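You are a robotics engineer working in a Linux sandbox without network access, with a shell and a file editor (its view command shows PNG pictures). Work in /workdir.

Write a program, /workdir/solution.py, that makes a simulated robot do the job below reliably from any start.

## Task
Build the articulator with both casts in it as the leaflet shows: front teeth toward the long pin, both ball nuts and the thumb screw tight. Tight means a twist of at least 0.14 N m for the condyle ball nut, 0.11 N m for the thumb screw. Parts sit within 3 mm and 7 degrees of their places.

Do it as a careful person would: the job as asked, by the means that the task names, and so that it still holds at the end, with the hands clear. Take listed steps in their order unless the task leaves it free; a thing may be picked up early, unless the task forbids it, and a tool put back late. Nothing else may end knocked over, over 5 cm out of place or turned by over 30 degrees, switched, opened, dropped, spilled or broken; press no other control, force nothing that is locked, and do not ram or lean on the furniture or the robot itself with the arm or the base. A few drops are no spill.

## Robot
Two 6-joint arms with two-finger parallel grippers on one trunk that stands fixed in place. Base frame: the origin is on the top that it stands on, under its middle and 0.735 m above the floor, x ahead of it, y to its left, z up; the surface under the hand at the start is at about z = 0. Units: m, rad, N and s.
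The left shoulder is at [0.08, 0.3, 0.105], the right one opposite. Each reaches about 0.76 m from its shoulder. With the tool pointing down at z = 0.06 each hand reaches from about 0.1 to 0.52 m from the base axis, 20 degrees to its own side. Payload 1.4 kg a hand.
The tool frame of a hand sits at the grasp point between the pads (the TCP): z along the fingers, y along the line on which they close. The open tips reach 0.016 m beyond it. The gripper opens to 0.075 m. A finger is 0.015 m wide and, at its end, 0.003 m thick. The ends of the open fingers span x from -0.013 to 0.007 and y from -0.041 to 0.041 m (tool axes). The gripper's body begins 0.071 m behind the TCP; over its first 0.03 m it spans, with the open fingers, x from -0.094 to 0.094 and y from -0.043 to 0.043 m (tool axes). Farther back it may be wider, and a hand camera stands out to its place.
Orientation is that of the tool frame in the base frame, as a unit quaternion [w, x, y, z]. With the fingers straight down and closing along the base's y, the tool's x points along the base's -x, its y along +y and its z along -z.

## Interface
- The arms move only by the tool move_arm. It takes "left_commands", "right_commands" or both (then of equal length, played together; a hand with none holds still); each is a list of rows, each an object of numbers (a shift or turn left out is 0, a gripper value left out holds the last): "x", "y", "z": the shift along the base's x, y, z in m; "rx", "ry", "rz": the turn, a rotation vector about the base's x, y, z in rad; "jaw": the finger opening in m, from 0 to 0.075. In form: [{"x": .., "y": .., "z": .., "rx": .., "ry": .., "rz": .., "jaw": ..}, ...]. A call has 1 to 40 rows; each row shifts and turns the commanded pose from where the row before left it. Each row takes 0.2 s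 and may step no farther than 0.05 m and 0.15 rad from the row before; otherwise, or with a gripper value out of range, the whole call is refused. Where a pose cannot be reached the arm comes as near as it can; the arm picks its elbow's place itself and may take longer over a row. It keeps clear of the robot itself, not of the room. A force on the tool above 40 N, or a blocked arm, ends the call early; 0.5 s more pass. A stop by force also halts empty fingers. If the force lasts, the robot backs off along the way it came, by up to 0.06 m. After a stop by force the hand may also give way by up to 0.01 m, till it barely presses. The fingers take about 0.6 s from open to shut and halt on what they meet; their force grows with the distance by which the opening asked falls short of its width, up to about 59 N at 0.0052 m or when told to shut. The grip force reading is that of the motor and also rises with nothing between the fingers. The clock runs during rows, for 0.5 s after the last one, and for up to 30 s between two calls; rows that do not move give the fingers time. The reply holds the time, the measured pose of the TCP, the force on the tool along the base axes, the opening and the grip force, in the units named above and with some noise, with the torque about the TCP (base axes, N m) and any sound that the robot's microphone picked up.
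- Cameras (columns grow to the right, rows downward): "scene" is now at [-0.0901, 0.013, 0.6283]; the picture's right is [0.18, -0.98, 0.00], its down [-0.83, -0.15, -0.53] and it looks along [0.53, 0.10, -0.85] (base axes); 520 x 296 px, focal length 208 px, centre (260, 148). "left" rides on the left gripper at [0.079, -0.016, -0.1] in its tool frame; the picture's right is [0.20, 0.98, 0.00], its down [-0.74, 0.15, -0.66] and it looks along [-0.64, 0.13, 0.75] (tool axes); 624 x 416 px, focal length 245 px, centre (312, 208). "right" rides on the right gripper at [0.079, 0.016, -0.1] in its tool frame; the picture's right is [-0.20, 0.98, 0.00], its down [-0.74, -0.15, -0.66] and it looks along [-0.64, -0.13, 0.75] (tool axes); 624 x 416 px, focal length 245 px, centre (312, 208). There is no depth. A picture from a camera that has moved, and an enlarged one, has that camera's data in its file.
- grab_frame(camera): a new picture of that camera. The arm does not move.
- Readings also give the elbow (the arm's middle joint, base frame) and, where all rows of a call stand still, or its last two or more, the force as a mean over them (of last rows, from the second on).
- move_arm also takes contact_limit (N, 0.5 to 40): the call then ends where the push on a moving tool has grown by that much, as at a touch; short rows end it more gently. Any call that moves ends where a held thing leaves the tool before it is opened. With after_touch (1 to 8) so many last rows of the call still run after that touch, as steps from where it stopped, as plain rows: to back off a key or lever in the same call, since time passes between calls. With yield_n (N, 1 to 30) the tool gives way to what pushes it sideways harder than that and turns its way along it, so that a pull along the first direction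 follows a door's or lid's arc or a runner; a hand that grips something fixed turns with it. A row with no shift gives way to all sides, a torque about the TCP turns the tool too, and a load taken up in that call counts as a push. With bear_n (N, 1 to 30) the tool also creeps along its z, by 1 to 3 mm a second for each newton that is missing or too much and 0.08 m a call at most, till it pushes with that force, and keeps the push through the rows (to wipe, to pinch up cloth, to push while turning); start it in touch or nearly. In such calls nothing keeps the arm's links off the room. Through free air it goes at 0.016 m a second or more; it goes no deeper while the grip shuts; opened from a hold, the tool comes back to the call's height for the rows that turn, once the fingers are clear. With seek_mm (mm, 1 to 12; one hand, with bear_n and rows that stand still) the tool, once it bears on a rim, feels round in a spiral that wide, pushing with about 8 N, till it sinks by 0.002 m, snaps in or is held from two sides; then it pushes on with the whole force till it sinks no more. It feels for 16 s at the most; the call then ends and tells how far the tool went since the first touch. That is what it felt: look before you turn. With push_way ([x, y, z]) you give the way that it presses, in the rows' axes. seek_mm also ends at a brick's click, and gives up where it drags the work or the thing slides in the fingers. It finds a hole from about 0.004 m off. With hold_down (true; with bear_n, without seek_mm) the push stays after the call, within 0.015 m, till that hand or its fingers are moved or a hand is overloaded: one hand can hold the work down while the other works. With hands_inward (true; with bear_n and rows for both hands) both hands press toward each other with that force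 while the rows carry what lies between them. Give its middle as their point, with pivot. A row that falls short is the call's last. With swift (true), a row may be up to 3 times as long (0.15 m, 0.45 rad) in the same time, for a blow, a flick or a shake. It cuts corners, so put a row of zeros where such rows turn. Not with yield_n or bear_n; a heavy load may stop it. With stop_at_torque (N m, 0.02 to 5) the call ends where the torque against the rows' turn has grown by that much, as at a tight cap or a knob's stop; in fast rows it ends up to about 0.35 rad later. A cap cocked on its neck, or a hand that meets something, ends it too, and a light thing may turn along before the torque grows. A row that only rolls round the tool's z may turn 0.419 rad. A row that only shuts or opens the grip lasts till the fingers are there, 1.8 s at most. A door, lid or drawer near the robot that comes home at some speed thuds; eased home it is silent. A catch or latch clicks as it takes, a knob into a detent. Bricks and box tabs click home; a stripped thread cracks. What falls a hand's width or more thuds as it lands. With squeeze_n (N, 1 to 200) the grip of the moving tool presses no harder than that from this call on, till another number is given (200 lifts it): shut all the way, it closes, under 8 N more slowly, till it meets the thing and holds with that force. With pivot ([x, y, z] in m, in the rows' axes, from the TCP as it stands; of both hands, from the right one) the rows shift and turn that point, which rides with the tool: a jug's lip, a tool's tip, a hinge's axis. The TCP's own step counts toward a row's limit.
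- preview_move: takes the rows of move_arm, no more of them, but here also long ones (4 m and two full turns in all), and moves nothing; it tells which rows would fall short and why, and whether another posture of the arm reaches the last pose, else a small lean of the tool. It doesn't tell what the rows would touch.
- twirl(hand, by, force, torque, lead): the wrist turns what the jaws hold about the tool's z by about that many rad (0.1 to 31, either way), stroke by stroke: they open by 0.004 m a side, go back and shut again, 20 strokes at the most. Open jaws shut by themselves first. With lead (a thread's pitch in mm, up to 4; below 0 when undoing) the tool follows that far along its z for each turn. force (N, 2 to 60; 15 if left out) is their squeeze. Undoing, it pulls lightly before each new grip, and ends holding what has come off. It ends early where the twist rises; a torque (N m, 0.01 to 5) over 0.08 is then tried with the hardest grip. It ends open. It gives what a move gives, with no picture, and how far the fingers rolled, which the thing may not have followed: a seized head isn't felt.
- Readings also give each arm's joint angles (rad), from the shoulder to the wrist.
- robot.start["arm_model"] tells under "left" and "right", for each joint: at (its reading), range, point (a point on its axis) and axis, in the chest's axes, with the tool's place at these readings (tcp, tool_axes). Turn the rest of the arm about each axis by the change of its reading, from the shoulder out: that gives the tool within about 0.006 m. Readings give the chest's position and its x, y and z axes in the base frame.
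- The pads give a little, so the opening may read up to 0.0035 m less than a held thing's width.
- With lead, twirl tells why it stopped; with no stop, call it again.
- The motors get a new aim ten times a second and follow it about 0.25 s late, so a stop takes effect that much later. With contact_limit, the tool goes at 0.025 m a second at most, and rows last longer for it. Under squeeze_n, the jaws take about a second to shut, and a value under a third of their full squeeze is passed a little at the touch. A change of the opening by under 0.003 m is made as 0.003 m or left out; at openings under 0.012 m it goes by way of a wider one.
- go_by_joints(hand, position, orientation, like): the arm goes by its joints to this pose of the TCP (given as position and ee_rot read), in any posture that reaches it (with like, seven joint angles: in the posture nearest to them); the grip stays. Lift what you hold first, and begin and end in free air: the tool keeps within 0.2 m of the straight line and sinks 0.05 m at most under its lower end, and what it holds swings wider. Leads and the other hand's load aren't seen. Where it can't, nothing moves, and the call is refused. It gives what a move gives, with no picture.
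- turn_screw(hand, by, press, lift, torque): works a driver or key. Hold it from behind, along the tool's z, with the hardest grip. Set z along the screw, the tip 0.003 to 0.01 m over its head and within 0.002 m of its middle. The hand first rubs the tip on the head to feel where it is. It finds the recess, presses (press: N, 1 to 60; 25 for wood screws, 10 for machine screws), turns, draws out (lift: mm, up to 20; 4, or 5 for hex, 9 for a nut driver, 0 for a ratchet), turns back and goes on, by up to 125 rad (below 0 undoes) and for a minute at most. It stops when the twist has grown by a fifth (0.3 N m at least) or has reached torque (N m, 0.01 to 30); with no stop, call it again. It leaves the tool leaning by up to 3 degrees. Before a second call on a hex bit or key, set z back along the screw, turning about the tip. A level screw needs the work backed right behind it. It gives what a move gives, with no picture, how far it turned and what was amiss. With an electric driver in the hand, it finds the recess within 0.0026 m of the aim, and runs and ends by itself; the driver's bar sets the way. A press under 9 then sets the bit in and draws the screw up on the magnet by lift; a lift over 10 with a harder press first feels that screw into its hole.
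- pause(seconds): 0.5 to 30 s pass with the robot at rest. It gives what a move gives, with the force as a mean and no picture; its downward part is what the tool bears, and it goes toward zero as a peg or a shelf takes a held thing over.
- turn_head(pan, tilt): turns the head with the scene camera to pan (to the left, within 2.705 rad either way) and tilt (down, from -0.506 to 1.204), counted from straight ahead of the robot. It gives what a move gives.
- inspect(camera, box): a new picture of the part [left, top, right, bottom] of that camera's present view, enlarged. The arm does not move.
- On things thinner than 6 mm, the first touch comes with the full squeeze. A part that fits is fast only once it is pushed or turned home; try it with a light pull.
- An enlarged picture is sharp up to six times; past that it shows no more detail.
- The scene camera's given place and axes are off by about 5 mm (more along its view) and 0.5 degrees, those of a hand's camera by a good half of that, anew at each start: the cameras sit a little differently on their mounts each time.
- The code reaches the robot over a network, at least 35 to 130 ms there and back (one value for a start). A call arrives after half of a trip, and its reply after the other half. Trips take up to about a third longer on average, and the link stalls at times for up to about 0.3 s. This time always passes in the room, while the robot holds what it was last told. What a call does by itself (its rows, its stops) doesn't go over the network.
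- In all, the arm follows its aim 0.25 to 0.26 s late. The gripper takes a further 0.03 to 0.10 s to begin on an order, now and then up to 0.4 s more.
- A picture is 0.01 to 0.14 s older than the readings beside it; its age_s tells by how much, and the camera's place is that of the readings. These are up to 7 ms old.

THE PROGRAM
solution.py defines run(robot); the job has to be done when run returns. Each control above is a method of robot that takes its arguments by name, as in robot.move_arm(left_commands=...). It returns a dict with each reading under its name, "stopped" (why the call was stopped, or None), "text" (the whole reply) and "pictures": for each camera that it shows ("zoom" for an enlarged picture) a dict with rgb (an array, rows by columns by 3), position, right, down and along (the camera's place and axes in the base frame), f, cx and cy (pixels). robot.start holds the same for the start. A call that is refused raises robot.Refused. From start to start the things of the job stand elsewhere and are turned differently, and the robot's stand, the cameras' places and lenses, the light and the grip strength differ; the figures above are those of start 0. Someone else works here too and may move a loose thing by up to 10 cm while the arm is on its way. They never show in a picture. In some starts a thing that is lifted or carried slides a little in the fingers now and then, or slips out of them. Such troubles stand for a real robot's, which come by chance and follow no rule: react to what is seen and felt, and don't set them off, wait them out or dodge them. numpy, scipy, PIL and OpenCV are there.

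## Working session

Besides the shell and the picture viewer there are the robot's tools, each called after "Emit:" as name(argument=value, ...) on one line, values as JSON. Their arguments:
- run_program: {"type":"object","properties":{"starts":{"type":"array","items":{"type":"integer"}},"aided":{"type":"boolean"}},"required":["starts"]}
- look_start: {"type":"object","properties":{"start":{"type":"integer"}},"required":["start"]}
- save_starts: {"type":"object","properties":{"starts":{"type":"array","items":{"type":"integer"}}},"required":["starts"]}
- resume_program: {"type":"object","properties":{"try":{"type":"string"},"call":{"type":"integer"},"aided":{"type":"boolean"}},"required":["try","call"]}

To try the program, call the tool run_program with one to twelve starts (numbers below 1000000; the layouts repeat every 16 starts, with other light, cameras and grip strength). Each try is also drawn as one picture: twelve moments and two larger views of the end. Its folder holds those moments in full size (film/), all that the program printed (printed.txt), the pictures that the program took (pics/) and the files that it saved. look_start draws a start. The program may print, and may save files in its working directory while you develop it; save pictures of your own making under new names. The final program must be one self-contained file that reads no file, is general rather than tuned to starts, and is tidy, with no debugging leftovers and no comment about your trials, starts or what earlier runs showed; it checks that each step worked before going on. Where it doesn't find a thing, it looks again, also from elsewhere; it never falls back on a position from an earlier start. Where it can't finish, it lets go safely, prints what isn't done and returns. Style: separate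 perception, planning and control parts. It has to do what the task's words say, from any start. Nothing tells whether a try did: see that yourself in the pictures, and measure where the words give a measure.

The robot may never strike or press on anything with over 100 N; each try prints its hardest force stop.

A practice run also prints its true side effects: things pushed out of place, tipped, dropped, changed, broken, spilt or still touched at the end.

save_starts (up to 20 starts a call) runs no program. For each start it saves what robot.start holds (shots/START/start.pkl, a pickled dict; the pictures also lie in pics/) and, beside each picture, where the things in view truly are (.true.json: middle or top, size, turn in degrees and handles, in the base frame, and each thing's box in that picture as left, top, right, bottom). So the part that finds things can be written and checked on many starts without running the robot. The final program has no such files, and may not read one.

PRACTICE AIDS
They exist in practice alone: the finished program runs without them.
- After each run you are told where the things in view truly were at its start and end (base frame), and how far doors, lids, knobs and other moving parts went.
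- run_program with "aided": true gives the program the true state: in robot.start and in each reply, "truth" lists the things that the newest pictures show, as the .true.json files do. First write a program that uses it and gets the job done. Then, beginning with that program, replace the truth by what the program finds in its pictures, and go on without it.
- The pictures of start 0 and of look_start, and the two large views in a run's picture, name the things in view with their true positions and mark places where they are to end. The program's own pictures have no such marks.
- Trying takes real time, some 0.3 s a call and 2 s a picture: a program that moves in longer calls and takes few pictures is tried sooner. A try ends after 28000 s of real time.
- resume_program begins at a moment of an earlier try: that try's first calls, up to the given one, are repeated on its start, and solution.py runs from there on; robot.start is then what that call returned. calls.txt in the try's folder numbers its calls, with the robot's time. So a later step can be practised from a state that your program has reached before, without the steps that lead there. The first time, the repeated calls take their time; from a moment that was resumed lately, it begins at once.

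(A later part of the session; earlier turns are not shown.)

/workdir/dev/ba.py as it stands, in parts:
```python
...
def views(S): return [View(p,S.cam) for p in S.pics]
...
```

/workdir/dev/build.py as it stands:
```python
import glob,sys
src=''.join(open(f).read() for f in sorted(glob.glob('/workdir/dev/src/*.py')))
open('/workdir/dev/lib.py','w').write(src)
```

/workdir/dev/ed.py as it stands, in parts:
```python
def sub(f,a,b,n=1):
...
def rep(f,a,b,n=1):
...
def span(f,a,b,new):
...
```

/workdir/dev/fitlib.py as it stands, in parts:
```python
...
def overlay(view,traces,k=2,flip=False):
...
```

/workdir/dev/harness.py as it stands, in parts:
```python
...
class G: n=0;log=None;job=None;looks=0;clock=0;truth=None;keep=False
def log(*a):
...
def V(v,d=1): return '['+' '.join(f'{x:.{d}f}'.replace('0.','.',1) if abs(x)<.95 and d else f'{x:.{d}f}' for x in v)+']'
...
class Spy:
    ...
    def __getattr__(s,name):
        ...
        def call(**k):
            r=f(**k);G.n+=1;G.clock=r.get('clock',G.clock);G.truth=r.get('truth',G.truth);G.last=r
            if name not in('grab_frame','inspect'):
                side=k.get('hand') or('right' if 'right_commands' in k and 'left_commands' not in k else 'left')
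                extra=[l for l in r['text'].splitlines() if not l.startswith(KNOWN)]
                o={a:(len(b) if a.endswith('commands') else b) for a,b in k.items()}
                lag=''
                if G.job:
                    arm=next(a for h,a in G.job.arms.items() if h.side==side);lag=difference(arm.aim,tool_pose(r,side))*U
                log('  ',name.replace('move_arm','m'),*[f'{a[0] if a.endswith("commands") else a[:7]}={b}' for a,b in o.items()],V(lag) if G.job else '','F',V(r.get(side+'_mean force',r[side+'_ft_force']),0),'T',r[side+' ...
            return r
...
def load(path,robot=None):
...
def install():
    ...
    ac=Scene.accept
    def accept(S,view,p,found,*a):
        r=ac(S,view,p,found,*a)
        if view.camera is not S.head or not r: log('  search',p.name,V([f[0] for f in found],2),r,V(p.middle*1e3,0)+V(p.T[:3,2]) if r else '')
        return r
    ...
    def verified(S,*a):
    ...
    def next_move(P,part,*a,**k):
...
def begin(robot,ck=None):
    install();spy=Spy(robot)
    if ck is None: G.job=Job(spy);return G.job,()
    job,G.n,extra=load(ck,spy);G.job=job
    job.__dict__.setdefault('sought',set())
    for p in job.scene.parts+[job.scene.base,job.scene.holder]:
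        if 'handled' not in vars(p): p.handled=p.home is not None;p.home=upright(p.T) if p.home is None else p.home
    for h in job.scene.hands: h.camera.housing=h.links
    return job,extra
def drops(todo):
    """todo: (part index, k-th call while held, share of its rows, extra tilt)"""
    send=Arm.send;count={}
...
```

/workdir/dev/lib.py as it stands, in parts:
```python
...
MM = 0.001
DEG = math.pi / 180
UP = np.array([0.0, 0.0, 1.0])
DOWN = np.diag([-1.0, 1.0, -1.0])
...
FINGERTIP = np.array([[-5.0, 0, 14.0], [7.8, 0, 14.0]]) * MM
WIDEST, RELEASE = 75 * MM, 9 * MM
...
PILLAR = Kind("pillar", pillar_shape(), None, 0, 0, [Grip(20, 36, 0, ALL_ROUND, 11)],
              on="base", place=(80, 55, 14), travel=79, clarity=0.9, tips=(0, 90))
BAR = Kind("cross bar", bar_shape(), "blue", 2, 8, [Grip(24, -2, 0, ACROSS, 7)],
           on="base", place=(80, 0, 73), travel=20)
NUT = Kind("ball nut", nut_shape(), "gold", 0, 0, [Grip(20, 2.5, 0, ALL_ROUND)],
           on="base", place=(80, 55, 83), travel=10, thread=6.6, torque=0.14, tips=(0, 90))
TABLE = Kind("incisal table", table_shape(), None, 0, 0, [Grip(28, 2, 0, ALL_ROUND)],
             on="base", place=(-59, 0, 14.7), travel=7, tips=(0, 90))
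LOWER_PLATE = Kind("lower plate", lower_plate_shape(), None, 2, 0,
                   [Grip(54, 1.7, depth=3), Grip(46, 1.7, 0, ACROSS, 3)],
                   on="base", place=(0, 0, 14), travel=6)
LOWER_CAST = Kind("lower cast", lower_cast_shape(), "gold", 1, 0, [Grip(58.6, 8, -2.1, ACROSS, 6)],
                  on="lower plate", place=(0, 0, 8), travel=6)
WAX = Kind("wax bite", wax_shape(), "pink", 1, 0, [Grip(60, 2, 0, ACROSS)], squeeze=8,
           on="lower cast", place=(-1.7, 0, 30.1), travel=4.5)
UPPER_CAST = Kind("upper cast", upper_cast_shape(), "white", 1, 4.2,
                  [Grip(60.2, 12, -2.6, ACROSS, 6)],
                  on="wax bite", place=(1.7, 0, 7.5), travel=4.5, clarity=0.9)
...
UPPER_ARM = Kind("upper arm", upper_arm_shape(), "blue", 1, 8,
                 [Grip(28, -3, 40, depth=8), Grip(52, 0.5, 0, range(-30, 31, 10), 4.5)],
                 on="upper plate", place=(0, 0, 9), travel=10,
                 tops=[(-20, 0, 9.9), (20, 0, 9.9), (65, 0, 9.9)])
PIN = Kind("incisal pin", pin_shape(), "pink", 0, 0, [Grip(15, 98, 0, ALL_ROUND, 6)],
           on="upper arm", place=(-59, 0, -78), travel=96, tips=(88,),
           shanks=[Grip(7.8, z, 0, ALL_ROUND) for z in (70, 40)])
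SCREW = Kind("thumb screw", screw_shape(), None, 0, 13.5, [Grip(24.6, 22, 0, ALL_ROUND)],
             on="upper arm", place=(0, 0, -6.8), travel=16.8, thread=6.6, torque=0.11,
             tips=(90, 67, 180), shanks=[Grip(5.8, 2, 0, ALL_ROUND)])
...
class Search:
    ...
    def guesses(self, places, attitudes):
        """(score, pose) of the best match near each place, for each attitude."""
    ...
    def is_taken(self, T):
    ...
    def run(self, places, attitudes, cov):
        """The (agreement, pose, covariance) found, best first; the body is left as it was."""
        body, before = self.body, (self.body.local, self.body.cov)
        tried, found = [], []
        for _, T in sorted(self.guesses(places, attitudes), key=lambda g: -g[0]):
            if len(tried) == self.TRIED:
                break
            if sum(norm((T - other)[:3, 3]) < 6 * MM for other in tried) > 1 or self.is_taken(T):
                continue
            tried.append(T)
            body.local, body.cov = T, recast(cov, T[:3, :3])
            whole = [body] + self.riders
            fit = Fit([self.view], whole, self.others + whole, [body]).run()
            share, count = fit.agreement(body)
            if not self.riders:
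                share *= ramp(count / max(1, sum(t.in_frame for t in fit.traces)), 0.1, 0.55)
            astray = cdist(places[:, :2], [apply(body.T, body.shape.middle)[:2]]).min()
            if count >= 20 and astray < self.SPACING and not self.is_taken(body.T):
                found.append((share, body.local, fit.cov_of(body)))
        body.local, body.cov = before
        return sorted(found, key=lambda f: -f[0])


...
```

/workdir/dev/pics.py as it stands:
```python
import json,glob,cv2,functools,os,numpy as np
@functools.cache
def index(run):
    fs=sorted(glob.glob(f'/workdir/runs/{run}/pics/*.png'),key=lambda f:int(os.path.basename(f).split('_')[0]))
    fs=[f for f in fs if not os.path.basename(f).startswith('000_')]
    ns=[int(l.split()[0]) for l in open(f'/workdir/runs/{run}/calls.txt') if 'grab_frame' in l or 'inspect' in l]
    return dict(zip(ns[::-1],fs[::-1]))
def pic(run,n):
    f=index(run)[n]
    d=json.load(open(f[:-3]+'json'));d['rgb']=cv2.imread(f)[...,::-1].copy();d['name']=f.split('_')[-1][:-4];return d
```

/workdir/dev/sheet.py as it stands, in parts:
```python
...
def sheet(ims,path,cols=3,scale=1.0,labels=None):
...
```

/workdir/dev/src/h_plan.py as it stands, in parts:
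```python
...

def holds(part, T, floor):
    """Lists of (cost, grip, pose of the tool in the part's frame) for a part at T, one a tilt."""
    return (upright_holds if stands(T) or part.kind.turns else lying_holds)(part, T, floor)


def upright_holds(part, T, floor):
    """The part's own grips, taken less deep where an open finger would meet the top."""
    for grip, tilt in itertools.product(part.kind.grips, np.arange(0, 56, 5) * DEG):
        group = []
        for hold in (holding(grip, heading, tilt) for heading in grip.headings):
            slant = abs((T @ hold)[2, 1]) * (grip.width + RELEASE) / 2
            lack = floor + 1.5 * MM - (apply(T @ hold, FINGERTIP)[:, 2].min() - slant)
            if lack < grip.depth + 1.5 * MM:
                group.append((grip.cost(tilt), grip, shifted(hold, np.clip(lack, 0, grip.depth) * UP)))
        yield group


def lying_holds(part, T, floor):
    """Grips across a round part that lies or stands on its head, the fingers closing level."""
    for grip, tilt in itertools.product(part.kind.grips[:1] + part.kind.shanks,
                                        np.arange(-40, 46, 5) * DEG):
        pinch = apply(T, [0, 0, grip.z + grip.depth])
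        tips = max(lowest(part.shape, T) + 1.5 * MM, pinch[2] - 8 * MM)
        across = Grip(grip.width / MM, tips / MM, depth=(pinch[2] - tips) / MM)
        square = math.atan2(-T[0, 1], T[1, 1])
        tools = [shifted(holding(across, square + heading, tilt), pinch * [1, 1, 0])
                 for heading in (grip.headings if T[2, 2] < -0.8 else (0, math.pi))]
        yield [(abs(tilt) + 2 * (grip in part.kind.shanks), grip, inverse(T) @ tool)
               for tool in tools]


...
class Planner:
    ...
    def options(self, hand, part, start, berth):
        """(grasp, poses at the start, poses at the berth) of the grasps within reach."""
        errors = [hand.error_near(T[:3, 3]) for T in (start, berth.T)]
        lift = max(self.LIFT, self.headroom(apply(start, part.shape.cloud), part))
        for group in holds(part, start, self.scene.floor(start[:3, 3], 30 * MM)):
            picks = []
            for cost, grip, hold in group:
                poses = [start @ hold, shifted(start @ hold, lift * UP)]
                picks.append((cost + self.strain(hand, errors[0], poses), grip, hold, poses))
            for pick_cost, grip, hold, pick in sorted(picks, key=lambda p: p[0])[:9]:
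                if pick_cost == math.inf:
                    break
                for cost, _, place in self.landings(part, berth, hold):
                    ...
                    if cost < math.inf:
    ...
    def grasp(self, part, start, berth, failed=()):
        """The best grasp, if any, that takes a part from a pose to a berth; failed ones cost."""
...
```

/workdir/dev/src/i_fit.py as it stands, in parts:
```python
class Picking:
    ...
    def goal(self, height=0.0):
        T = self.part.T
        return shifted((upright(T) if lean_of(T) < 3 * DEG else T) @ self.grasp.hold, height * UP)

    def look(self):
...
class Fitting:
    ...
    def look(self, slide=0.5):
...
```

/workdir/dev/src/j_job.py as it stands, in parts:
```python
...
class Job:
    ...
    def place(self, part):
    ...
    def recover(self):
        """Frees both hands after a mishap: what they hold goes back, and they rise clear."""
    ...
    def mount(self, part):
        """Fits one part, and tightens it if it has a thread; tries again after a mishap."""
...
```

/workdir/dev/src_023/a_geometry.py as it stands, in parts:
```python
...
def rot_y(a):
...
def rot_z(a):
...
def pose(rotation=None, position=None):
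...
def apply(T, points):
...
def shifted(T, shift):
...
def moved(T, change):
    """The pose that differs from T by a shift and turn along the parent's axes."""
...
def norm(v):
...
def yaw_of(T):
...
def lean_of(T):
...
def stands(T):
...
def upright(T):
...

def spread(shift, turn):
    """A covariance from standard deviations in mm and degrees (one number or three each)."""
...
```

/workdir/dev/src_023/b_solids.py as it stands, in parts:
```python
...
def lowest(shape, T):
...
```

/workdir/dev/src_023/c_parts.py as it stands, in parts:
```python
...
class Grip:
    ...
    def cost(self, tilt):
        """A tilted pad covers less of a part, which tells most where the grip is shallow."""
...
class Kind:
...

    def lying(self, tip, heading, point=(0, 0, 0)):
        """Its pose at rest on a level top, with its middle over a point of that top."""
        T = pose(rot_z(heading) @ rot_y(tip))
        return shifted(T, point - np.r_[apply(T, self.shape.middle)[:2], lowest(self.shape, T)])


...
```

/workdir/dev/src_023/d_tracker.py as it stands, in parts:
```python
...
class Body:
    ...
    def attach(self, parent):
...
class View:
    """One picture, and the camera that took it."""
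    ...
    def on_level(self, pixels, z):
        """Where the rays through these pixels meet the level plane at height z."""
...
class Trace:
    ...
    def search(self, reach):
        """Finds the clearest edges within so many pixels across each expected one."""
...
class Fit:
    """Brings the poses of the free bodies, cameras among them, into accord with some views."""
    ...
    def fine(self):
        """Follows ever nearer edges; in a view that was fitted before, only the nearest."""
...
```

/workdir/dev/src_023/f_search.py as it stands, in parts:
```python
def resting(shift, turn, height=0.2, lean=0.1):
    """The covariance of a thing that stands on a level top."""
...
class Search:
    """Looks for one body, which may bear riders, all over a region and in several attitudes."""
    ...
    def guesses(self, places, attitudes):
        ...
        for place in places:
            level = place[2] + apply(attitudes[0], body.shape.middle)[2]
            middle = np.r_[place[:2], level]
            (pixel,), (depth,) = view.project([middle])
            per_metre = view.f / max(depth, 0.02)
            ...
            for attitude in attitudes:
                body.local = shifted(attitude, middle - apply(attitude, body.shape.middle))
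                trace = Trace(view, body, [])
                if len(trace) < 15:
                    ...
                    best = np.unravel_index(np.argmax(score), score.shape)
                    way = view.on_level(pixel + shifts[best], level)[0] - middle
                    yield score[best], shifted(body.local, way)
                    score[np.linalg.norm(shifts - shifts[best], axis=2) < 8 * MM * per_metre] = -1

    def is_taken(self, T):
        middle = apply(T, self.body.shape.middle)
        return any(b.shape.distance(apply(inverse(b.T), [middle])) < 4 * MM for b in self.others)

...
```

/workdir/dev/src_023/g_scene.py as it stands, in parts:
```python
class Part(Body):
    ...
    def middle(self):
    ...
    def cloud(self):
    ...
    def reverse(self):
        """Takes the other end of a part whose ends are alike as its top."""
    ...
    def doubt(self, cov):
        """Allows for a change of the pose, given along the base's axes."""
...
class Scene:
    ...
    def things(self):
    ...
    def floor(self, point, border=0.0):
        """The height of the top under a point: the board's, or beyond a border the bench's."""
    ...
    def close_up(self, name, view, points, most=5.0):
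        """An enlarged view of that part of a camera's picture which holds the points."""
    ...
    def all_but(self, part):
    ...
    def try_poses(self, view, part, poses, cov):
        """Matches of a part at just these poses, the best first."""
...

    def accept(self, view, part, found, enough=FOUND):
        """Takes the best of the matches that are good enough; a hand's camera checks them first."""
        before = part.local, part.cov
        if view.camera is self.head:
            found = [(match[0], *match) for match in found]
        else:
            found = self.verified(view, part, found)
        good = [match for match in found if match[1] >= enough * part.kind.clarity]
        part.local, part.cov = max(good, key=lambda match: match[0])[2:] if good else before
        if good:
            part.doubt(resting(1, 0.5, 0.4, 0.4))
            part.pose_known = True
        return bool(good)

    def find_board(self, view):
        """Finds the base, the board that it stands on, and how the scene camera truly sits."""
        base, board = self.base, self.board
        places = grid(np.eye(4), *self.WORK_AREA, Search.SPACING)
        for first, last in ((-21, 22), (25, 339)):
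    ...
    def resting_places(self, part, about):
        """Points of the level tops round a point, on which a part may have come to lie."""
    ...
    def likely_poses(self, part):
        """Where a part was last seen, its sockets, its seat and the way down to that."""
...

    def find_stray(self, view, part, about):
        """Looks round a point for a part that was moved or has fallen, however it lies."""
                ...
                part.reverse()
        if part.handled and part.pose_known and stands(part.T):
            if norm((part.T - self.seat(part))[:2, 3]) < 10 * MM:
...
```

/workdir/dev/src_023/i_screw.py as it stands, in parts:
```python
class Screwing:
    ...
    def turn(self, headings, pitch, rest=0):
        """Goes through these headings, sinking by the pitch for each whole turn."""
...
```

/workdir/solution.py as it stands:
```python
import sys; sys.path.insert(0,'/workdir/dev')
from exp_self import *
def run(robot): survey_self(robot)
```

```bash
cd /workdir/dev; python3 - <<'E'
from ed import *
span('h_plan','def holds(part','    for grip, tilt in itertools.product(part.kind.grips[:1]','''def holds(part, T, floor):
    """Lists of (cost, grip, pose of the tool in the part's frame) for a part at T, one a tilt."""
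    if stands(T) or part.kind.turns:
        return upright_holds(part, levelled(T), floor)
    return lying_holds(part, T)


def upright_holds(part, T, floor):
    """The part's own grips, taken less deep where an open finger would meet the top under it."""
    for grip, tilt in itertools.product(part.kind.grips, np.arange(0, 56, 5) * DEG):
        aside, group = np.array([0, grip.width + RELEASE, 0]) / 2, []
        for hold in (holding(grip, heading, tilt) for heading in grip.headings):
            tips = apply(T @ hold, np.r_[FINGERTIP + aside, FINGERTIP - aside])
            lack = max(floor(tip, 4 * MM) - tip[2] for tip in tips)
            if lack < grip.depth:
                rise = np.clip(lack + 1.5 * MM, 0, grip.depth)
                group.append((grip.cost(tilt), grip, shifted(hold, rise * UP)))
        yield group


def lying_holds(part, T):
    """Grips across a round part that lies or stands on its head, the fingers closing level."""
''')
rep('h_plan',"holds(part, start, self.scene.floor(start[:3, 3], 30 * MM))","holds(part, start, self.scene.floor)")
rep('a_geometry','''def spread(shift''','''def levelled(T):
    """The pose, taken as upright if it nearly is."""
    return upright(T) if lean_of(T) < 3 * DEG else T


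def spread(shift''')
rep('i_fit','''        T = self.part.T
        return shifted((upright(T) if lean_of(T) < 3 * DEG else T) @ self.grasp.hold, height * UP)
''','''        return shifted(levelled(self.part.T) @ self.grasp.hold, height * UP)
''')
rep('c_parts','''    def lying(self, tip, heading, point=(0, 0, 0)):
        """Its pose at rest on a level top, with its middle over a point of that top."""
        T = pose(rot_z(heading) @ rot_y(tip))
        return shifted(T, point - np.r_[apply(T, self.shape.middle)[:2], lowest(self.shape, T)])
''','''    def lying(self, tip, heading, point=(0, 0, 0), spin=0.0):
        """Its pose at rest on a level top, with its middle over a point of that top."""
        T = pose(rot_z(heading) @ rot_y(tip) @ rot_z(spin))
        return shifted(T, point - np.r_[apply(T, self.shape.middle)[:2], lowest(self.shape, T)])

    def headings(self, turns):
        """Headings close enough for a search, if it looks alike so many times a turn."""
        return np.arange(0, math.tau / turns if turns else 1e-3,
                         min(12 * DEG, 9 * MM / self.shape.radius))

    def propped(self):
        """Poses in which it may lean on something that is not much higher than the casts."""
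        if not self.turns:
            return [self.lying(tip * DEG, heading) for tip in (25, 45, 65, 115, 135)
                    for heading in self.headings(1)]
        poses = [self.lying(tip * DEG, way, spin=heading - way) for tip in (20, 40, 60)
                 for way in np.arange(0, 360, 1200 / tip) * DEG
                 for heading in self.headings(self.turns)]
        return [T for T in poses if apply(T, self.shape.middle)[2] < 40 * MM]
''')
span('g_scene','    def find_stray(','        if part.handled and part.pose_known and stands','''    def level_matches(self, view, part, places):
        """Matches of a part in each of the ways in which it comes to rest on a level top."""
        kind, found = part.kind, []
        for tip in kind.tips if len(places) else ():
            play = (0.05, 0.01) if part is self.base else (0.5, 0.5) if tip else (3, 2)
            headings = kind.headings(kind.turns if math.sin(tip) < 0.1 else 1)
            level = (0 if tip else part.shape.low[2] + kind.raised / 2) * UP
            attitudes = [kind.lying(tip, yaw_of(self.board.T) + h, level) for h in headings]
            found += self.search(view, part, places, attitudes, resting(4, 6, *play))[:3]
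        return found

    def propped_matches(self, view, part, hints):
        """Matches of a part that leans on something, round the best of these poorer ones."""
        hints = sorted(hints, key=lambda hint: -hint[0])[:2]
        middles = [apply(T, part.shape.middle) for share, T, _ in hints if share > self.MISSED]
        places = np.array([np.r_[middle[:2], self.floor(middle)] for middle in middles])
        return self.search(view, part, places, part.kind.propped(), spread(5, 10))[:3]

    def find_stray(self, view, part, about):
        """Looks round a point for a part that was moved or has fallen, however it lies."""
        part.attach(None)
        found = self.level_matches(view, part, self.resting_places(part, about))
        if part.handled:
            found += self.try_poses(view, part, self.likely_poses(part), resting(3, 4, 3, 4))[:2]
            if max(share for share, _, _ in found) < self.SURE:
                found += self.propped_matches(view, part, found)
        if self.accept(view, part, found) and part.kind is PILLAR and not stands(part.T):
            if (part.middle - about) @ part.T[:3, 2] < 0:
                part.reverse()
''')
E
python3 build.py; cat t_find.py
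```

```text
from harness import *
from pics import pic,index
os.chdir('/tmp');install();G.log=sys.stdout
for run in sys.argv[1:]:
    L=[l.split() for l in open(f'/workdir/runs/{run}/log.txt') if l[0].isdigit()];rec=wide=None
    for l in L:
        n=int(l[0])
        if 'recover' in l: rec=n;wide=None
        elif l[2]=='look': wide=n if l[4]=='1' else None
        elif 'checkpoint' in l and rec:
            if wide:
                W=pic(run,wide)
                class R:
                    def inspect(s,camera,box):
                        b=np.array(box,float);mid=(b[:2]+b[2:])/2
                        for k in range(wide+1,n+1):
                            if k not in index(run): continue
                            Z=pic(run,k);z=Z['f']/W['f'];c=np.array([W['cx']+(312-Z['cx'])/z,W['cy']+(208-Z['cy'])/z])
                            if norm(c-mid)<22: return {'pictures':{'zoom':Z}}
                        z=624/(b[2]-b[0]);print('    (blown up)',end='')
                        return {'pictures':{'zoom':dict(f=W['f']*z,cx=(W['cx']-b[0])*z,cy=(W['cy']-b[1])*z,rgb=cv2.resize(W['rgb'][box[1]:box[3],box[0]:box[2]],None,fx=z,fy=z,interpolation=cv2.INTER_CUBIC))}}
                J,_,(p,*_)=load(f'/workdir/runs/{run}/ck/{n:04d}.pkl',R());S=J.scene;G.n=wide
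                o=load(f'/workdir/runs/{run}/ck/{rec:04d}.pkl')[0].scene.parts[S.parts.index(p)]
                print(run,p.name,'was',V(p.middle*1e3,0),V(p.T[:3,2]));about=p.middle*[1,1,0]
                p.attach(None);p.local=o.T;p.pose_known=False;h=S.hands[W['name']=='right'];t=time.time()
                S.find_stray(View(W,h.camera),p,about);print('   %.0fs'%(time.time()-t));v=S.close_up(h.side,View(W,h.camera),p.cloud(),3.5);f=Fit([View(W,h.camera),v],[p],[p],[p]).fine();sheet([overlay(x,f.traces,1,True) for x in f.views],'/tmp/o.jpg',2)
            rec=None
```

```bash
cd /workdir/dev; export OMP_NUM_THREADS=1 OPENBLAS_NUM_THREADS=1; python3 - <<'E'
from ed import *
rep('g_scene','''            if max(share for share, _, _ in found) < self.SURE:
                found += self.propped_matches(view, part, found)
        if self.accept(view, part, found) and part.kind is PILLAR and not stands(part.T):
''','''        seen = self.accept(view, part, found)
        if part.handled and not seen:
            seen = self.accept(view, part, self.propped_matches(view, part, found))
        if seen and part.kind is PILLAR and not stands(part.T):
''')
rep('f_search','''            level = place[2] + apply(attitudes[0], body.shape.middle)[2]
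            middle = np.r_[place[:2], level]
''','''            middle = place + apply(attitudes[0], body.shape.middle) * UP
''')
rep('f_search','''                body.local = shifted(attitude, middle - apply(attitude, body.shape.middle))
''','''                centre = apply(attitude, body.shape.middle)
                level = place[2] + centre[2]
                body.local = shifted(attitude, view.on_level(pixel, level)[0] - centre)
''')
rep('f_search','''                    way = view.on_level(pixel + shifts[best], level)[0] - middle
                    yield score[best], shifted(body.local, way)
''','''                    there = view.on_level(pixel + shifts[best], level)[0]
                    yield score[best], shifted(attitude, there - centre)
''')
E
python3 build.py; grep -n "def on_level" -A8 src/d_tracker.py; cat > t_prop.py <<'E'
from harness import *
from pics import pic,index
os.chdir('/tmp');install();G.log=sys.stdout
run,rec,idx=sys.argv[1],int(sys.argv[2]),int(sys.argv[3]);ims=[]
for wide in map(int,sys.argv[4:]):
    W=pic(run,wide)
    class R:
        def preview_move(s,**k): return {'text':''}
        def grab_frame(s,camera): return {'pictures':{camera:W}}
        def inspect(s,camera,box):
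            b=np.array(box,float);mid=(b[:2]+b[2:])/2
            for k in range(wide+1,wide+4):
                if k not in index(run): continue
                Z=pic(run,k);z=Z['f']/W['f'];c=np.array([W['cx']+(312-Z['cx'])/z,W['cy']+(208-Z['cy'])/z])
                if norm(c-mid)<22 and z>1.2: return {'pictures':{'zoom':Z}}
            z=624/(b[2]-b[0]);print('    (blown up)',end='')
            return {'pictures':{'zoom':dict(f=W['f']*z,cx=(W['cx']-b[0])*z,cy=(W['cy']-b[1])*z,rgb=cv2.resize(W['rgb'][box[1]:box[3],box[0]:box[2]],None,fx=z,fy=z,interpolation=cv2.INTER_CUBIC))}}
    J,_,_=load(f'/workdir/runs/{run}/ck/{rec:04d}.pkl',R());G.job=J;S=J.scene;G.n=wide;p=S.parts[idx];h=S.hands[W['name']=='right']
    h.width=.075
    for f in h.fingers: f.local=pose(None,[0,f.name*h.width/2,0])
    fit=S.look(h);t=time.time();S.find_stray(fit.views[0],p,p.middle*[1,1,0]);print('   %.0fs'%(time.time()-t),len(p.kind.propped()))
    if p.pose_known:
        v=S.close_up(h.side,View(W,h.camera),p.cloud(),3.5);f=Fit([v],[p],S.things(),[p]).fine();ims.append(overlay(v,f.traces,1,True))
        J.planner.next_move(p,[])
if ims: sheet(ims,'/tmp/o.jpg',2)
E
python3 t_prop.py 023_start68 771 6 776 783 787
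```

```text
66:    def on_level(self, pixels, z):
67-        """Where the rays through these pixels meet the level plane at height z."""
68-        T = self.camera.T
69-        flat = (np.atleast_2d(pixels) - self.centre) / self.f
70-        rays = np.c_[flat, np.ones(len(flat))] @ T[:3, :3].T
71-        return T[:3, 3] + rays * ((z - T[2, 3]) / rays[:, 2])[:, None]
72-
73-    def inside(self, pixels, border=0.0):
74-        return ((pixels >= border) & (pixels <= self.size - 1 - border)).all(-1)
776 0s   look l 1 0.93 [-.0 1.9 -.4]  
776 0s   verified [.47 .43] [205 360 8] [-.1 -.0 1.0]
776 0s   verified [.43 .40] [199 357 12] [-.0 .1 1.0]
776 0s   verified [.42 .36] [202 360 2] [.0 .0 1.0]
776 0s   verified [.31 .28] [312 186 40] [.0 -.1 1.0]
776 0s   search lower plate [.54 .53 .52 .44 .37] False 
776 0s   verified [.64 .64] [198 357 29] [-.1 .6 .8]
776 0s   verified [.44 .41] [189 350 34] [.2 .0 1.0]
776 0s   search lower plate [.77 .62 .60] False 
   6s 540
783 0s   look l 1 0.92 [.0 1.2 -.0]  
783 0s   verified [.49 .47] [204 360 7] [-.1 .1 1.0]
783 0s   verified [.52 .48] [203 358 14] [-.1 -.1 1.0]
783 0s   search lower plate [.65 .62 .60 .26 .16] False 
783 0s   verified [.54 .54] [200 359 21] [-.2 .6 .8]
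783 0s   verified [.46 .41] [196 354 27] [-.3 -.4 .9]
783 0s   verified [.44 .43] [195 356 26] [-.3 .5 .8]
783 0s   search lower plate [.68 .62 .62] False 
   6s 540
787 0s   look l 1 0.92 [.1 1.4 -.1]  
787 0s   verified [.54 .50] [203 358 13] [-.1 -.1 1.0]
787 0s   verified [.37 .34] [182 349 12] [.1 .1 1.0]
787 0s   verified [.53 .49] [202 357 17] [-.1 -.1 1.0]
787 0s   search lower plate [.54 .51 .50 .34 .31] False 
787 0s   verified [.90 .94] [200 360 27] [-.1 .7 .7]
787 0s   search lower plate [.83 .82 .69] True [199 365 31][-.1 .7 .7]
   6s 540
787 0s   grasp left tilt 10 heading 58 width 46/60 via [278 520 8] [.0 .0 1.0] 5s
```

```bash
cd /workdir/dev; export OMP_NUM_THREADS=1 OPENBLAS_NUM_THREADS=1; python3 - <<'E'
from ed import *
rep('f_search','''        tried, found = [], []
        for _, T in sorted(self.guesses(places, attitudes), key=lambda g: -g[0]):
            if len(tried) == self.TRIED:
                break
            if sum(norm((T - other)[:3, 3]) < 6 * MM for other in tried) > 1 or self.is_taken(T):
                continue
''','''        tried, found, effort = [], [], min(4, 1 + len(attitudes) // 150)
        for _, T in sorted(self.guesses(places, attitudes), key=lambda g: -g[0]):
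            if len(tried) == effort * self.TRIED:
                break
            nearby = sum(norm((T - other)[:3, 3]) < 6 * MM for other in tried)
            if nearby >= 2 * effort or self.is_taken(T):
                continue
''')
E
python3 build.py; python3 t_prop.py 023_start68 771 6 776 783 | grep -v verified; python3 - <<'E'
from lib import *
for k in (PILLAR,BAR,NUT,TABLE,LOWER_PLATE,LOWER_CAST,WAX,UPPER_CAST,UPPER_ARM,PIN,SCREW): print(k.name,len(k.propped()),end='; ')
E
cat > t_plan.py <<'E'
from harness import *
import glob
class R:
    n=0
    def preview_move(s,**k): R.n+=1;return {'text':''}
for run in sys.argv[1:]:
    L=open(f'/workdir/runs/{run}/log.txt').read().splitlines();same=0
    for l,m in zip(L,L[1:]):
        if 'checkpoint pick' in l:
            J,_,(p,f)=load(f'/workdir/runs/{run}/ck/{int(l.split()[0]):04d}.pkl',R());R.n=0;t=time.time()
            g,b=J.planner.next_move(p,f)
            s=f'grasp {g.hand.side} tilt {math.acos(-g.hold[2,2])/DEG:.0f} heading {yaw_of(p.T@g.hold@pose(DOWN))/DEG:.0f} width {g.grip.width*1e3:.0f}/{g.opening*1e3:.0f}' if g else 'none'
            if s in m: same+=1
            else: print(run,p.name,s,b and V(b.T[:3,3]*1e3,0),'WAS',m[12:],R.n,'%.0fs'%(time.time()-t))
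    print(run,'same',same)
E
python3 t_plan.py 023_start63 023_start69 023_start70 023_start74
```

```text
776 0s   look l 1 0.93 [-.0 1.9 -.4]  
776 0s   search lower plate [.54 .53 .52 .44 .37] False 
776 0s   search lower plate [.78 .77 .69] False 
   6s 540
783 0s   look l 1 0.92 [.0 1.2 -.0]  
783 0s   search lower plate [.65 .62 .60 .26 .16] False 
783 0s   search lower plate [.69 .69 .68] False 
   6s 540
pillar 150; cross bar 474; ball nut 150; incisal table 150; lower plate 540; lower cast 980; wax bite 1029; upper cast 1009; upper arm 391; incisal pin 195; thumb screw 150; 023_start63 ball nut grasp left tilt 90 heading 22 width 20/34 [369 396 18] WAS rasp left tilt 20 heading 53 width 20/34 1s 322 67s
023_start63 ball nut grasp left tilt 65 heading 22 width 20/34 None WAS rasp left tilt 90 heading 22 width 20/34 via [404 302 18] [-1.0 .2 .0] 43s 32 8s
023_start63 same 15
023_start69 same 18
023_start70 same 18
023_start74 same 15
```

```bash
cd /workdir/dev; export OMP_NUM_THREADS=1 OPENBLAS_NUM_THREADS=1; python3 - <<'E'
from ed import *
rep('f_search','''        tried, found, effort = [], [], min(4, 1 + len(attitudes) // 150)
        for _, T in sorted(self.guesses(places, attitudes), key=lambda g: -g[0]):
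            if len(tried) == effort * self.TRIED:
                break
            nearby = sum(norm((T - other)[:3, 3]) < 6 * MM for other in tried)
            if nearby >= 2 * effort or self.is_taken(T):
                continue
''','''        tried, found = [], []
        for _, T in sorted(self.guesses(places, attitudes), key=lambda g: -g[0]):
            if len(tried) == self.TRIED:
                break
            if sum(norm((T - other)[:3, 3]) < 6 * MM for other in tried) > 1 or self.is_taken(T):
                continue
''')
rep('g_scene','''        hints = sorted(hints, key=lambda hint: -hint[0])[:2]
''','''        kind, hints = part.kind, sorted(hints, key=lambda hint: -hint[0])[:2]
''')
rep('g_scene','''        return self.search(view, part, places, part.kind.propped(), spread(5, 10))[:3]
''','''        found = self.search(view, part, places, kind.propped(), spread(5, 10))
        spins = [T @ pose(rot_z(a)) for _, T, _ in found[:2] for a in kind.headings(kind.turns)]
        return self.try_poses(view, part, spins, spread(5, 10))[:3]
''')
E
python3 build.py; python3 t_prop.py 023_start68 771 6 776 783 787 796| grep -v "verified .\.[345]"; python3 t_prop.py 023_start67 854 12 859
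```

```text
776 0s   look l 1 0.93 [-.0 1.9 -.4]  
776 0s   search lower plate [.54 .53 .52 .44 .37] False 
776 0s   verified [.60 .62] [199 357 28] [-.1 .6 .8]
776 0s   search lower plate [.80 .78 .76] False 
   6s 540
783 0s   look l 1 0.92 [.0 1.2 -.0]  
783 0s   search lower plate [.65 .62 .60 .26 .16] False 
783 0s   verified [.91 .94] [200 360 27] [-.1 .7 .7]
783 0s   search lower plate [.89 .89 .88] True [199 365 31][-.1 .7 .7]
   6s 540
783 0s   grasp left tilt 10 heading 58 width 46/60 via [278 520 8] [.0 .0 1.0] 5s
787 0s   look l 1 0.92 [.1 1.4 -.1]  
787 0s   search lower plate [.54 .51 .50 .34 .31] False 
787 0s   verified [.91 .94] [200 360 27] [-.1 .7 .7]
787 0s   search lower plate [.88 .88 .87] True [199 365 31][-.1 .7 .7]
   6s 540
787 0s   grasp left tilt 10 heading 58 width 46/60 via [278 520 8] [.0 .0 1.0] 5s
796 0s   look l 1 0.93 [-.2 1.6 -.3]  
796 0s   search lower plate [.58 .57 .57 .39 .26] False 
796 0s   verified [.88 .91] [200 360 27] [-.1 .7 .7]
796 0s   search lower plate [.85 .77 .76] True [199 365 31][-.1 .7 .7]
   6s 540
796 0s   grasp left tilt 10 heading 58 width 46/60 via [277 520 8] [.0 .0 1.0] 5s
859 0s   look r 1 0.87 [1.1 .1 -.8]   base [-.1 1.3 .3]
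859 0s   verified [.79 .81] [296 -180 11] [-1.0 -.2 .0]
859 0s   verified [.44 .46] [208 -99 3] [-.1 -1.0 .0]
859 0s   verified [.45 .49] [208 -99 3] [-.1 -1.0 .0]
859 0s   search incisal pin [.69 .57 .55 .31 .28] True [242 -194 12][-1.0 -.2 .0]
   1s 195
859 0s   grasp right tilt 76 heading 14 width 15/29 via [276 -227 8] [.0 .0 1.0] 2s
```

```bash
cd /workdir/dev; export OMP_NUM_THREADS=1 OPENBLAS_NUM_THREADS=1; python3 - <<'E'
from ed import *
span('g_scene','    def accept(','    def find_board','''    def accept(self, view, part, found, enough=FOUND):
        """Takes the best match that is good enough, and tells its agreement (0 if there is none).

        A hand's camera checks the matches first.
        """
        before = 0.0, 0.0, part.local, part.cov
        if view.camera is self.head:
            found = [(match[0], *match) for match in found]
        else:
            found = self.verified(view, part, found)
        good = [match for match in found if match[1] >= enough * part.kind.clarity]
        _, agreement, part.local, part.cov = max(good, key=lambda match: match[0], default=before)
        if good:
            part.doubt(resting(1, 0.5, 0.4, 0.4))
            part.pose_known = True
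        return agreement / part.kind.clarity

''')
rep('g_scene','''        if part.handled and not seen:
            seen = self.accept(view, part, self.propped_matches(view, part, found))
''','''        if part.handled and seen < self.SURE:
            propped = self.propped_matches(view, part, found)
            seen = self.accept(view, part, propped, max(self.FOUND, seen + 0.05)) or seen
''')
E
python3 build.py; python3 t_prop.py 023_start67 854 12 859; python3 t_prop.py 023_start65 1041 13 1048;  python3 t_prop.py 023_start70 1062 13 1066
```

```text
859 0s   look r 1 0.87 [1.1 .1 -.8]   base [-.1 1.3 .3]
859 0s   verified [.79 .81] [296 -180 11] [-1.0 -.2 .0]
859 0s   verified [.44 .46] [208 -99 3] [-.1 -1.0 .0]
859 0s   verified [.45 .49] [208 -99 3] [-.1 -1.0 .0]
859 0s   search incisal pin [.69 .57 .55 .31 .28] 0.8085529331632656 [242 -194 12][-1.0 -.2 .0]
859 0s   verified [.47 .47] [215 -120 -6] [-.3 -.9 .4]
859 0s   verified [.49 .37] [185 -127 45] [.4 -.6 -.7]
859 0s   search incisal pin [.63 .59] 0.0 
   2s 195
859 0s   grasp right tilt 76 heading 14 width 15/29 via [276 -227 8] [.0 .0 1.0] 2s
1048 0s   look r 1 0.91 [.4 -1.5 -1.1]   base [.9 .9 1.4]
1048 0s   verified [.86 .90] [259 -180 42] [-.0 .0 -1.0]
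1048 0s   verified [.68 .70] [279 -170 20] [-.9 -.4 .0]
1048 0s   verified [.74 .75] [276 -165 8] [-.7 -.6 .4]
1048 0s   verified [.63 .68] [240 -205 10] [.5 .8 .4]
1048 0s   search thumb screw [.90 .88 .87 .84 .64 .36 .91 .91 .89 .54 .47] 0.9044563029135191 [259 -180 25][-.0 .0 -1.0]
   4s 150
1048 0s   grasp right tilt 155 heading 73 width 25/39 via [261 -70 20] [.8 .6 .0] 79s
1066 0s   look r 1 0.83 [-.1 1.2 -.4]  {'cross bar': (0.12, 33)} base [.2 .2 1.3]
1066 0s   verified [.86 .91] [211 -178 2] [.6 -.7 .4]
1066 0s   verified [.67 .69] [245 -217 2] [-.6 .6 .4]
1066 0s   verified [.45 .50] [242 -217 13] [-.6 .8 .0]
1066 0s   search thumb screw [.71 .70 .55 .92 .89 .73 .60 .59 .58 .50 .42] 0.9057330753716871 [220 -190 9][.6 -.7 .4]
   4s 150
1066 0s   grasp right tilt 48 heading 127 width 25/39 via [294 -194 22] [.0 .0 1.0] 3s
```

```bash
cd /workdir/dev; export OMP_NUM_THREADS=1 OPENBLAS_NUM_THREADS=1; grep -n "def distance" -A14 src/b_solids.py; sed -i 's/\[middle\])) < 4 \* MM for b in self.others/[middle])) < 2 * MM for b in self.others/' src/f_search.py; python3 build.py; sed -i "s/V(\[f\[0\] for f in found\],2),r,/V([f[0] for f in found],2),bool(r),/" harness.py;  python3 t_prop.py 023_start67 854 12 859
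```

```text
129:    def distance(self, points):
130-        """How near the nearest of the points comes to the blocks; below 0 inside them."""
131-        return min(((points @ planes[:, :3].T + planes[:, 3]).max(1).min()
132-                    for planes, *_ in self.blocks), default=1.0)
133-
134-
135-def lowest(shape, T):
136-    return float((shape.corners @ T[2, :3]).min() + T[2, 3])
137-
138-
139-def highest(shape, T):
140-    return float((shape.corners @ T[2, :3]).max() + T[2, 3])
141-
142-
143-COLOURS = ("none", "blue", "gold", "pink", "orange", "green", "hollow", "dark", "white")
859 0s   look r 1 0.87 [1.1 .1 -.8]   base [-.1 1.3 .3]
859 0s   verified [.79 .79] [299 -179 4] [-1.0 -.2 .0]
859 0s   verified [.79 .81] [296 -180 11] [-1.0 -.2 .0]
859 0s   verified [.44 .46] [208 -99 3] [-.1 -1.0 .0]
859 0s   search incisal pin [.71 .69 .57 .31 .28] True [242 -194 12][-1.0 -.2 .0]
859 0s   search incisal pin [] False 
   1s 195
859 0s   grasp right tilt 76 heading 14 width 15/29 via [276 -227 8] [.0 .0 1.0] 2s
```

```bash
cd /workdir/dev; export OMP_NUM_THREADS=1 OPENBLAS_NUM_THREADS=1; python3 - <<'E'
from ed import *
rep('g_scene','''        found = self.search(view, part, places, kind.propped(), spread(5, 10))
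''','''        search = Search(view, part, None, self.all_but(part), [])
        found = search.run(places, kind.propped(), spread(5, 10))
''')
E
python3 build.py; python3 t_prop.py 023_start67 854 12 859
```

```text
859 0s   look r 1 0.87 [1.1 .1 -.8]   base [-.1 1.3 .3]
859 0s   verified [.79 .79] [299 -179 4] [-1.0 -.2 .0]
859 0s   verified [.79 .81] [296 -180 11] [-1.0 -.2 .0]
859 0s   verified [.44 .46] [208 -99 3] [-.1 -1.0 .0]
859 0s   search incisal pin [.71 .69 .57 .31 .28] True [242 -194 12][-1.0 -.2 .0]
859 0s   verified [.91 0.96] [289 -189 59] [-.8 -.1 -.5]
859 0s   search incisal pin [.70 .57] True [242 -197 30][-.8 -.1 -.5]
   2s 195
859 0s   grasp right tilt 81 heading 10 width 15/29 via [276 -227 8] [.0 .0 1.0] 2s
```

```bash
cd /workdir/dev; python3 - <<'E'
from ed import *
sub('harness.py','''    for h in job.scene.hands: h.camera.housing=h.links
''','''    for h in job.scene.hands: h.camera.housing=h.links
    for A in job.arms.values():
        if 'aim' not in vars(A): A.aim=moved(A.command,A.sag);A.free_sag=A.sag
''')
open('harness.py','a').write('''
def one(robot,ck,*idx):
    J,_=begin(robot,ck)
    try:
        J.recover()
        for i in idx: J.mount(J.scene.parts[i]);lib.print('mounted',i)
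    except Exception:
        log(traceback.format_exc()[-1500:]);print(traceback.format_exc()[-300:])
''')
E
cat sol.sh; ./sol.sh "one(robot,'/workdir/runs/023_start67/ck/0854.pkl',12)"; cat ../solution.py
```

```text
#!/bin/bash
printf "import sys; sys.path.insert(0,'/workdir/dev')\nfrom harness import *\ndef run(robot): $1\n" > /workdir/solution.py
import sys; sys.path.insert(0,'/workdir/dev')
from harness import *
def run(robot): one(robot,'/workdir/runs/023_start67/ck/0854.pkl',12)
```

Emit:
resume_program(try="023_start67", call=854)

```text
start 67: the program ran to its end; ended at 1192 s after 11 calls; force stops 0; side effects: none; picture: runs/026_start67/film.png
truly, at the start (base frame, m): pillar middle [0.18, 0.498, 0.038], turned -81.0 degrees; pillar middle [0.188, 0.443, 0.038], turned -81.0 degrees; cross bar middle [0.374, 0.451, 0.021], turned -81.0 degrees; incisal table middle [0.263, -0.117, 0.014], turned -81.0 degrees; lower mounting plate middle [0.199, 0.374, 0.015], turned -81.0 degrees; lower cast middle [0.299, 0.298, 0.025], turned -81.0 degrees; wax bite middle [0.388, 0.312, 0.014], turned -81.0 degrees; upper cast middle [0.207, 0.274, 0.029], turned -81.0 degrees; upper mounting plate middle [0.458, 0.019, 0.021], turned -81.0 degrees; upper arm middle [0.408, -0.15, 0.025], turned -81.0 degrees; incisal pin middle [0.28, -0.226, 0.064], turned -81.0 degrees; condyle ball nut middle [0.271, 0.496, 0.023], turned -81.0 degrees; condyle ball nut middle [0.279, 0.442, 0.023], turned -81.0 degrees; thumb screw middle [0.272, -0.176, 0.038], turned -81.0 degrees
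truly, at the end (base frame, m): pillar middle [0.392, 0.105, 0.051], turned -177.0 degrees; pillar middle [0.376, 0.214, 0.051], turned -160.0 degrees; cross bar middle [0.383, 0.16, 0.086], turned 98.0 degrees; incisal table middle [0.246, 0.139, 0.028], turned -65.0 degrees; lower cast middle [0.301, 0.148, 0.047], turned -82.0 degrees; wax bite middle [0.301, 0.149, 0.066], turned -82.0 degrees; upper cast middle [0.301, 0.149, 0.084], turned -82.0 degrees; upper arm middle [0.312, 0.149, 0.12], turned -81.0 degrees; incisal pin middle [0.244, -0.196, 0.033], turned 126.0 degrees; condyle ball nut middle [0.375, 0.214, 0.106], turned -154.0 degrees; condyle ball nut middle [0.391, 0.106, 0.106], turned -151.0 degrees; thumb screw middle [0.271, -0.175, 0.038], turned -84.0 degrees
erence(arm.aim,tool_pose(r,side))*U
                                                                                     ~~~~~~~~~^^^^^^^^
  File "/workdir/dev/lib.py", line 1034, in tool_pose
    w, x, y, z = reply[side + "_ee_rot"]
                 ~~~~~^^^^^^^^^^^^^^^^^^
KeyError: 'right_ee_rot'
```

```bash
cd /workdir/dev; python3 - <<'E'
s=open('harness.py').read()
if "name=='preview_move'" not in s:
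    s=s.replace("""            if name not in('grab_frame','inspect'):
""","""            if name=='preview_move':
                if 'no clear' in r['text']: log('   barred',r['text'][:90])
            elif name not in('grab_frame','inspect'):
""")
    open('harness.py','w').write(s)
E
grep -n "preview_move" harness.py lib.py; cat ../solution.py
```

```text
harness.py:21:            if name=='preview_move':
lib.py:1833:        return "no clear posture" in self.scene.robot.preview_move(**rows)["text"]
import sys; sys.path.insert(0,'/workdir/dev')
from harness import *
def run(robot): one(robot,'/workdir/runs/023_start67/ck/0854.pkl',12)
```

Emit:
resume_program(try="023_start67", call=854)

```text
start 67: the program ran to its end; ended at 1727 s after 1231 calls; force stops 0; side effects: none; picture: runs/027_start67/film.png
truly, at the start (base frame, m): pillar middle [0.18, 0.498, 0.038], turned -81.0 degrees; pillar middle [0.188, 0.443, 0.038], turned -81.0 degrees; cross bar middle [0.374, 0.451, 0.021], turned -81.0 degrees; incisal table middle [0.263, -0.117, 0.014], turned -81.0 degrees; lower mounting plate middle [0.199, 0.374, 0.015], turned -81.0 degrees; lower cast middle [0.299, 0.298, 0.025], turned -81.0 degrees; wax bite middle [0.388, 0.312, 0.014], turned -81.0 degrees; upper cast middle [0.207, 0.274, 0.029], turned -81.0 degrees; upper mounting plate middle [0.458, 0.019, 0.021], turned -81.0 degrees; upper arm middle [0.408, -0.15, 0.025], turned -81.0 degrees; incisal pin middle [0.28, -0.226, 0.064], turned -81.0 degrees; condyle ball nut middle [0.271, 0.496, 0.023], turned -81.0 degrees; condyle ball nut middle [0.279, 0.442, 0.023], turned -81.0 degrees; thumb screw middle [0.272, -0.176, 0.038], turned -81.0 degrees
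truly, at the end (base frame, m): pillar middle [0.391, 0.106, 0.051], turned -178.0 degrees; pillar middle [0.376, 0.215, 0.051], turned -161.0 degrees; cross bar middle [0.383, 0.16, 0.086], turned 98.0 degrees; incisal table middle [0.245, 0.141, 0.028], turned -65.0 degrees; lower cast middle [0.301, 0.15, 0.047], turned -81.0 degrees; wax bite middle [0.301, 0.151, 0.066], turned -82.0 degrees; upper cast middle [0.301, 0.151, 0.084], turned -82.0 degrees; upper mounting plate middle [0.304, 0.151, 0.106], turned -82.0 degrees; upper arm middle [0.312, 0.151, 0.12], turned -82.0 degrees; incisal pin middle [0.245, 0.142, 0.089], turned 168.0 degrees; condyle ball nut middle [0.375, 0.215, 0.106], turned -154.0 degrees; condyle ball nut middle [0.391, 0.106, 0.106], turned -152.0 degrees; thumb screw middle [0.271, -0.175, 0.038], turned -84.0 degrees; articulator base middle [0.314, 0.151, 0.055], turned -82.0 degrees; articulator work board middle [0.319, 0.15, 0.019], turned -81.0 degrees; leaflet middle [0.582, 0.188, 0.133], turned -80.0 degrees
883 Trying again: the incisal pin is not where it was.
1193 Trying again: the incisal pin is not where it was.
1531 Trying again: the incisal pin is not where it was.
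2085 mounted 12
```

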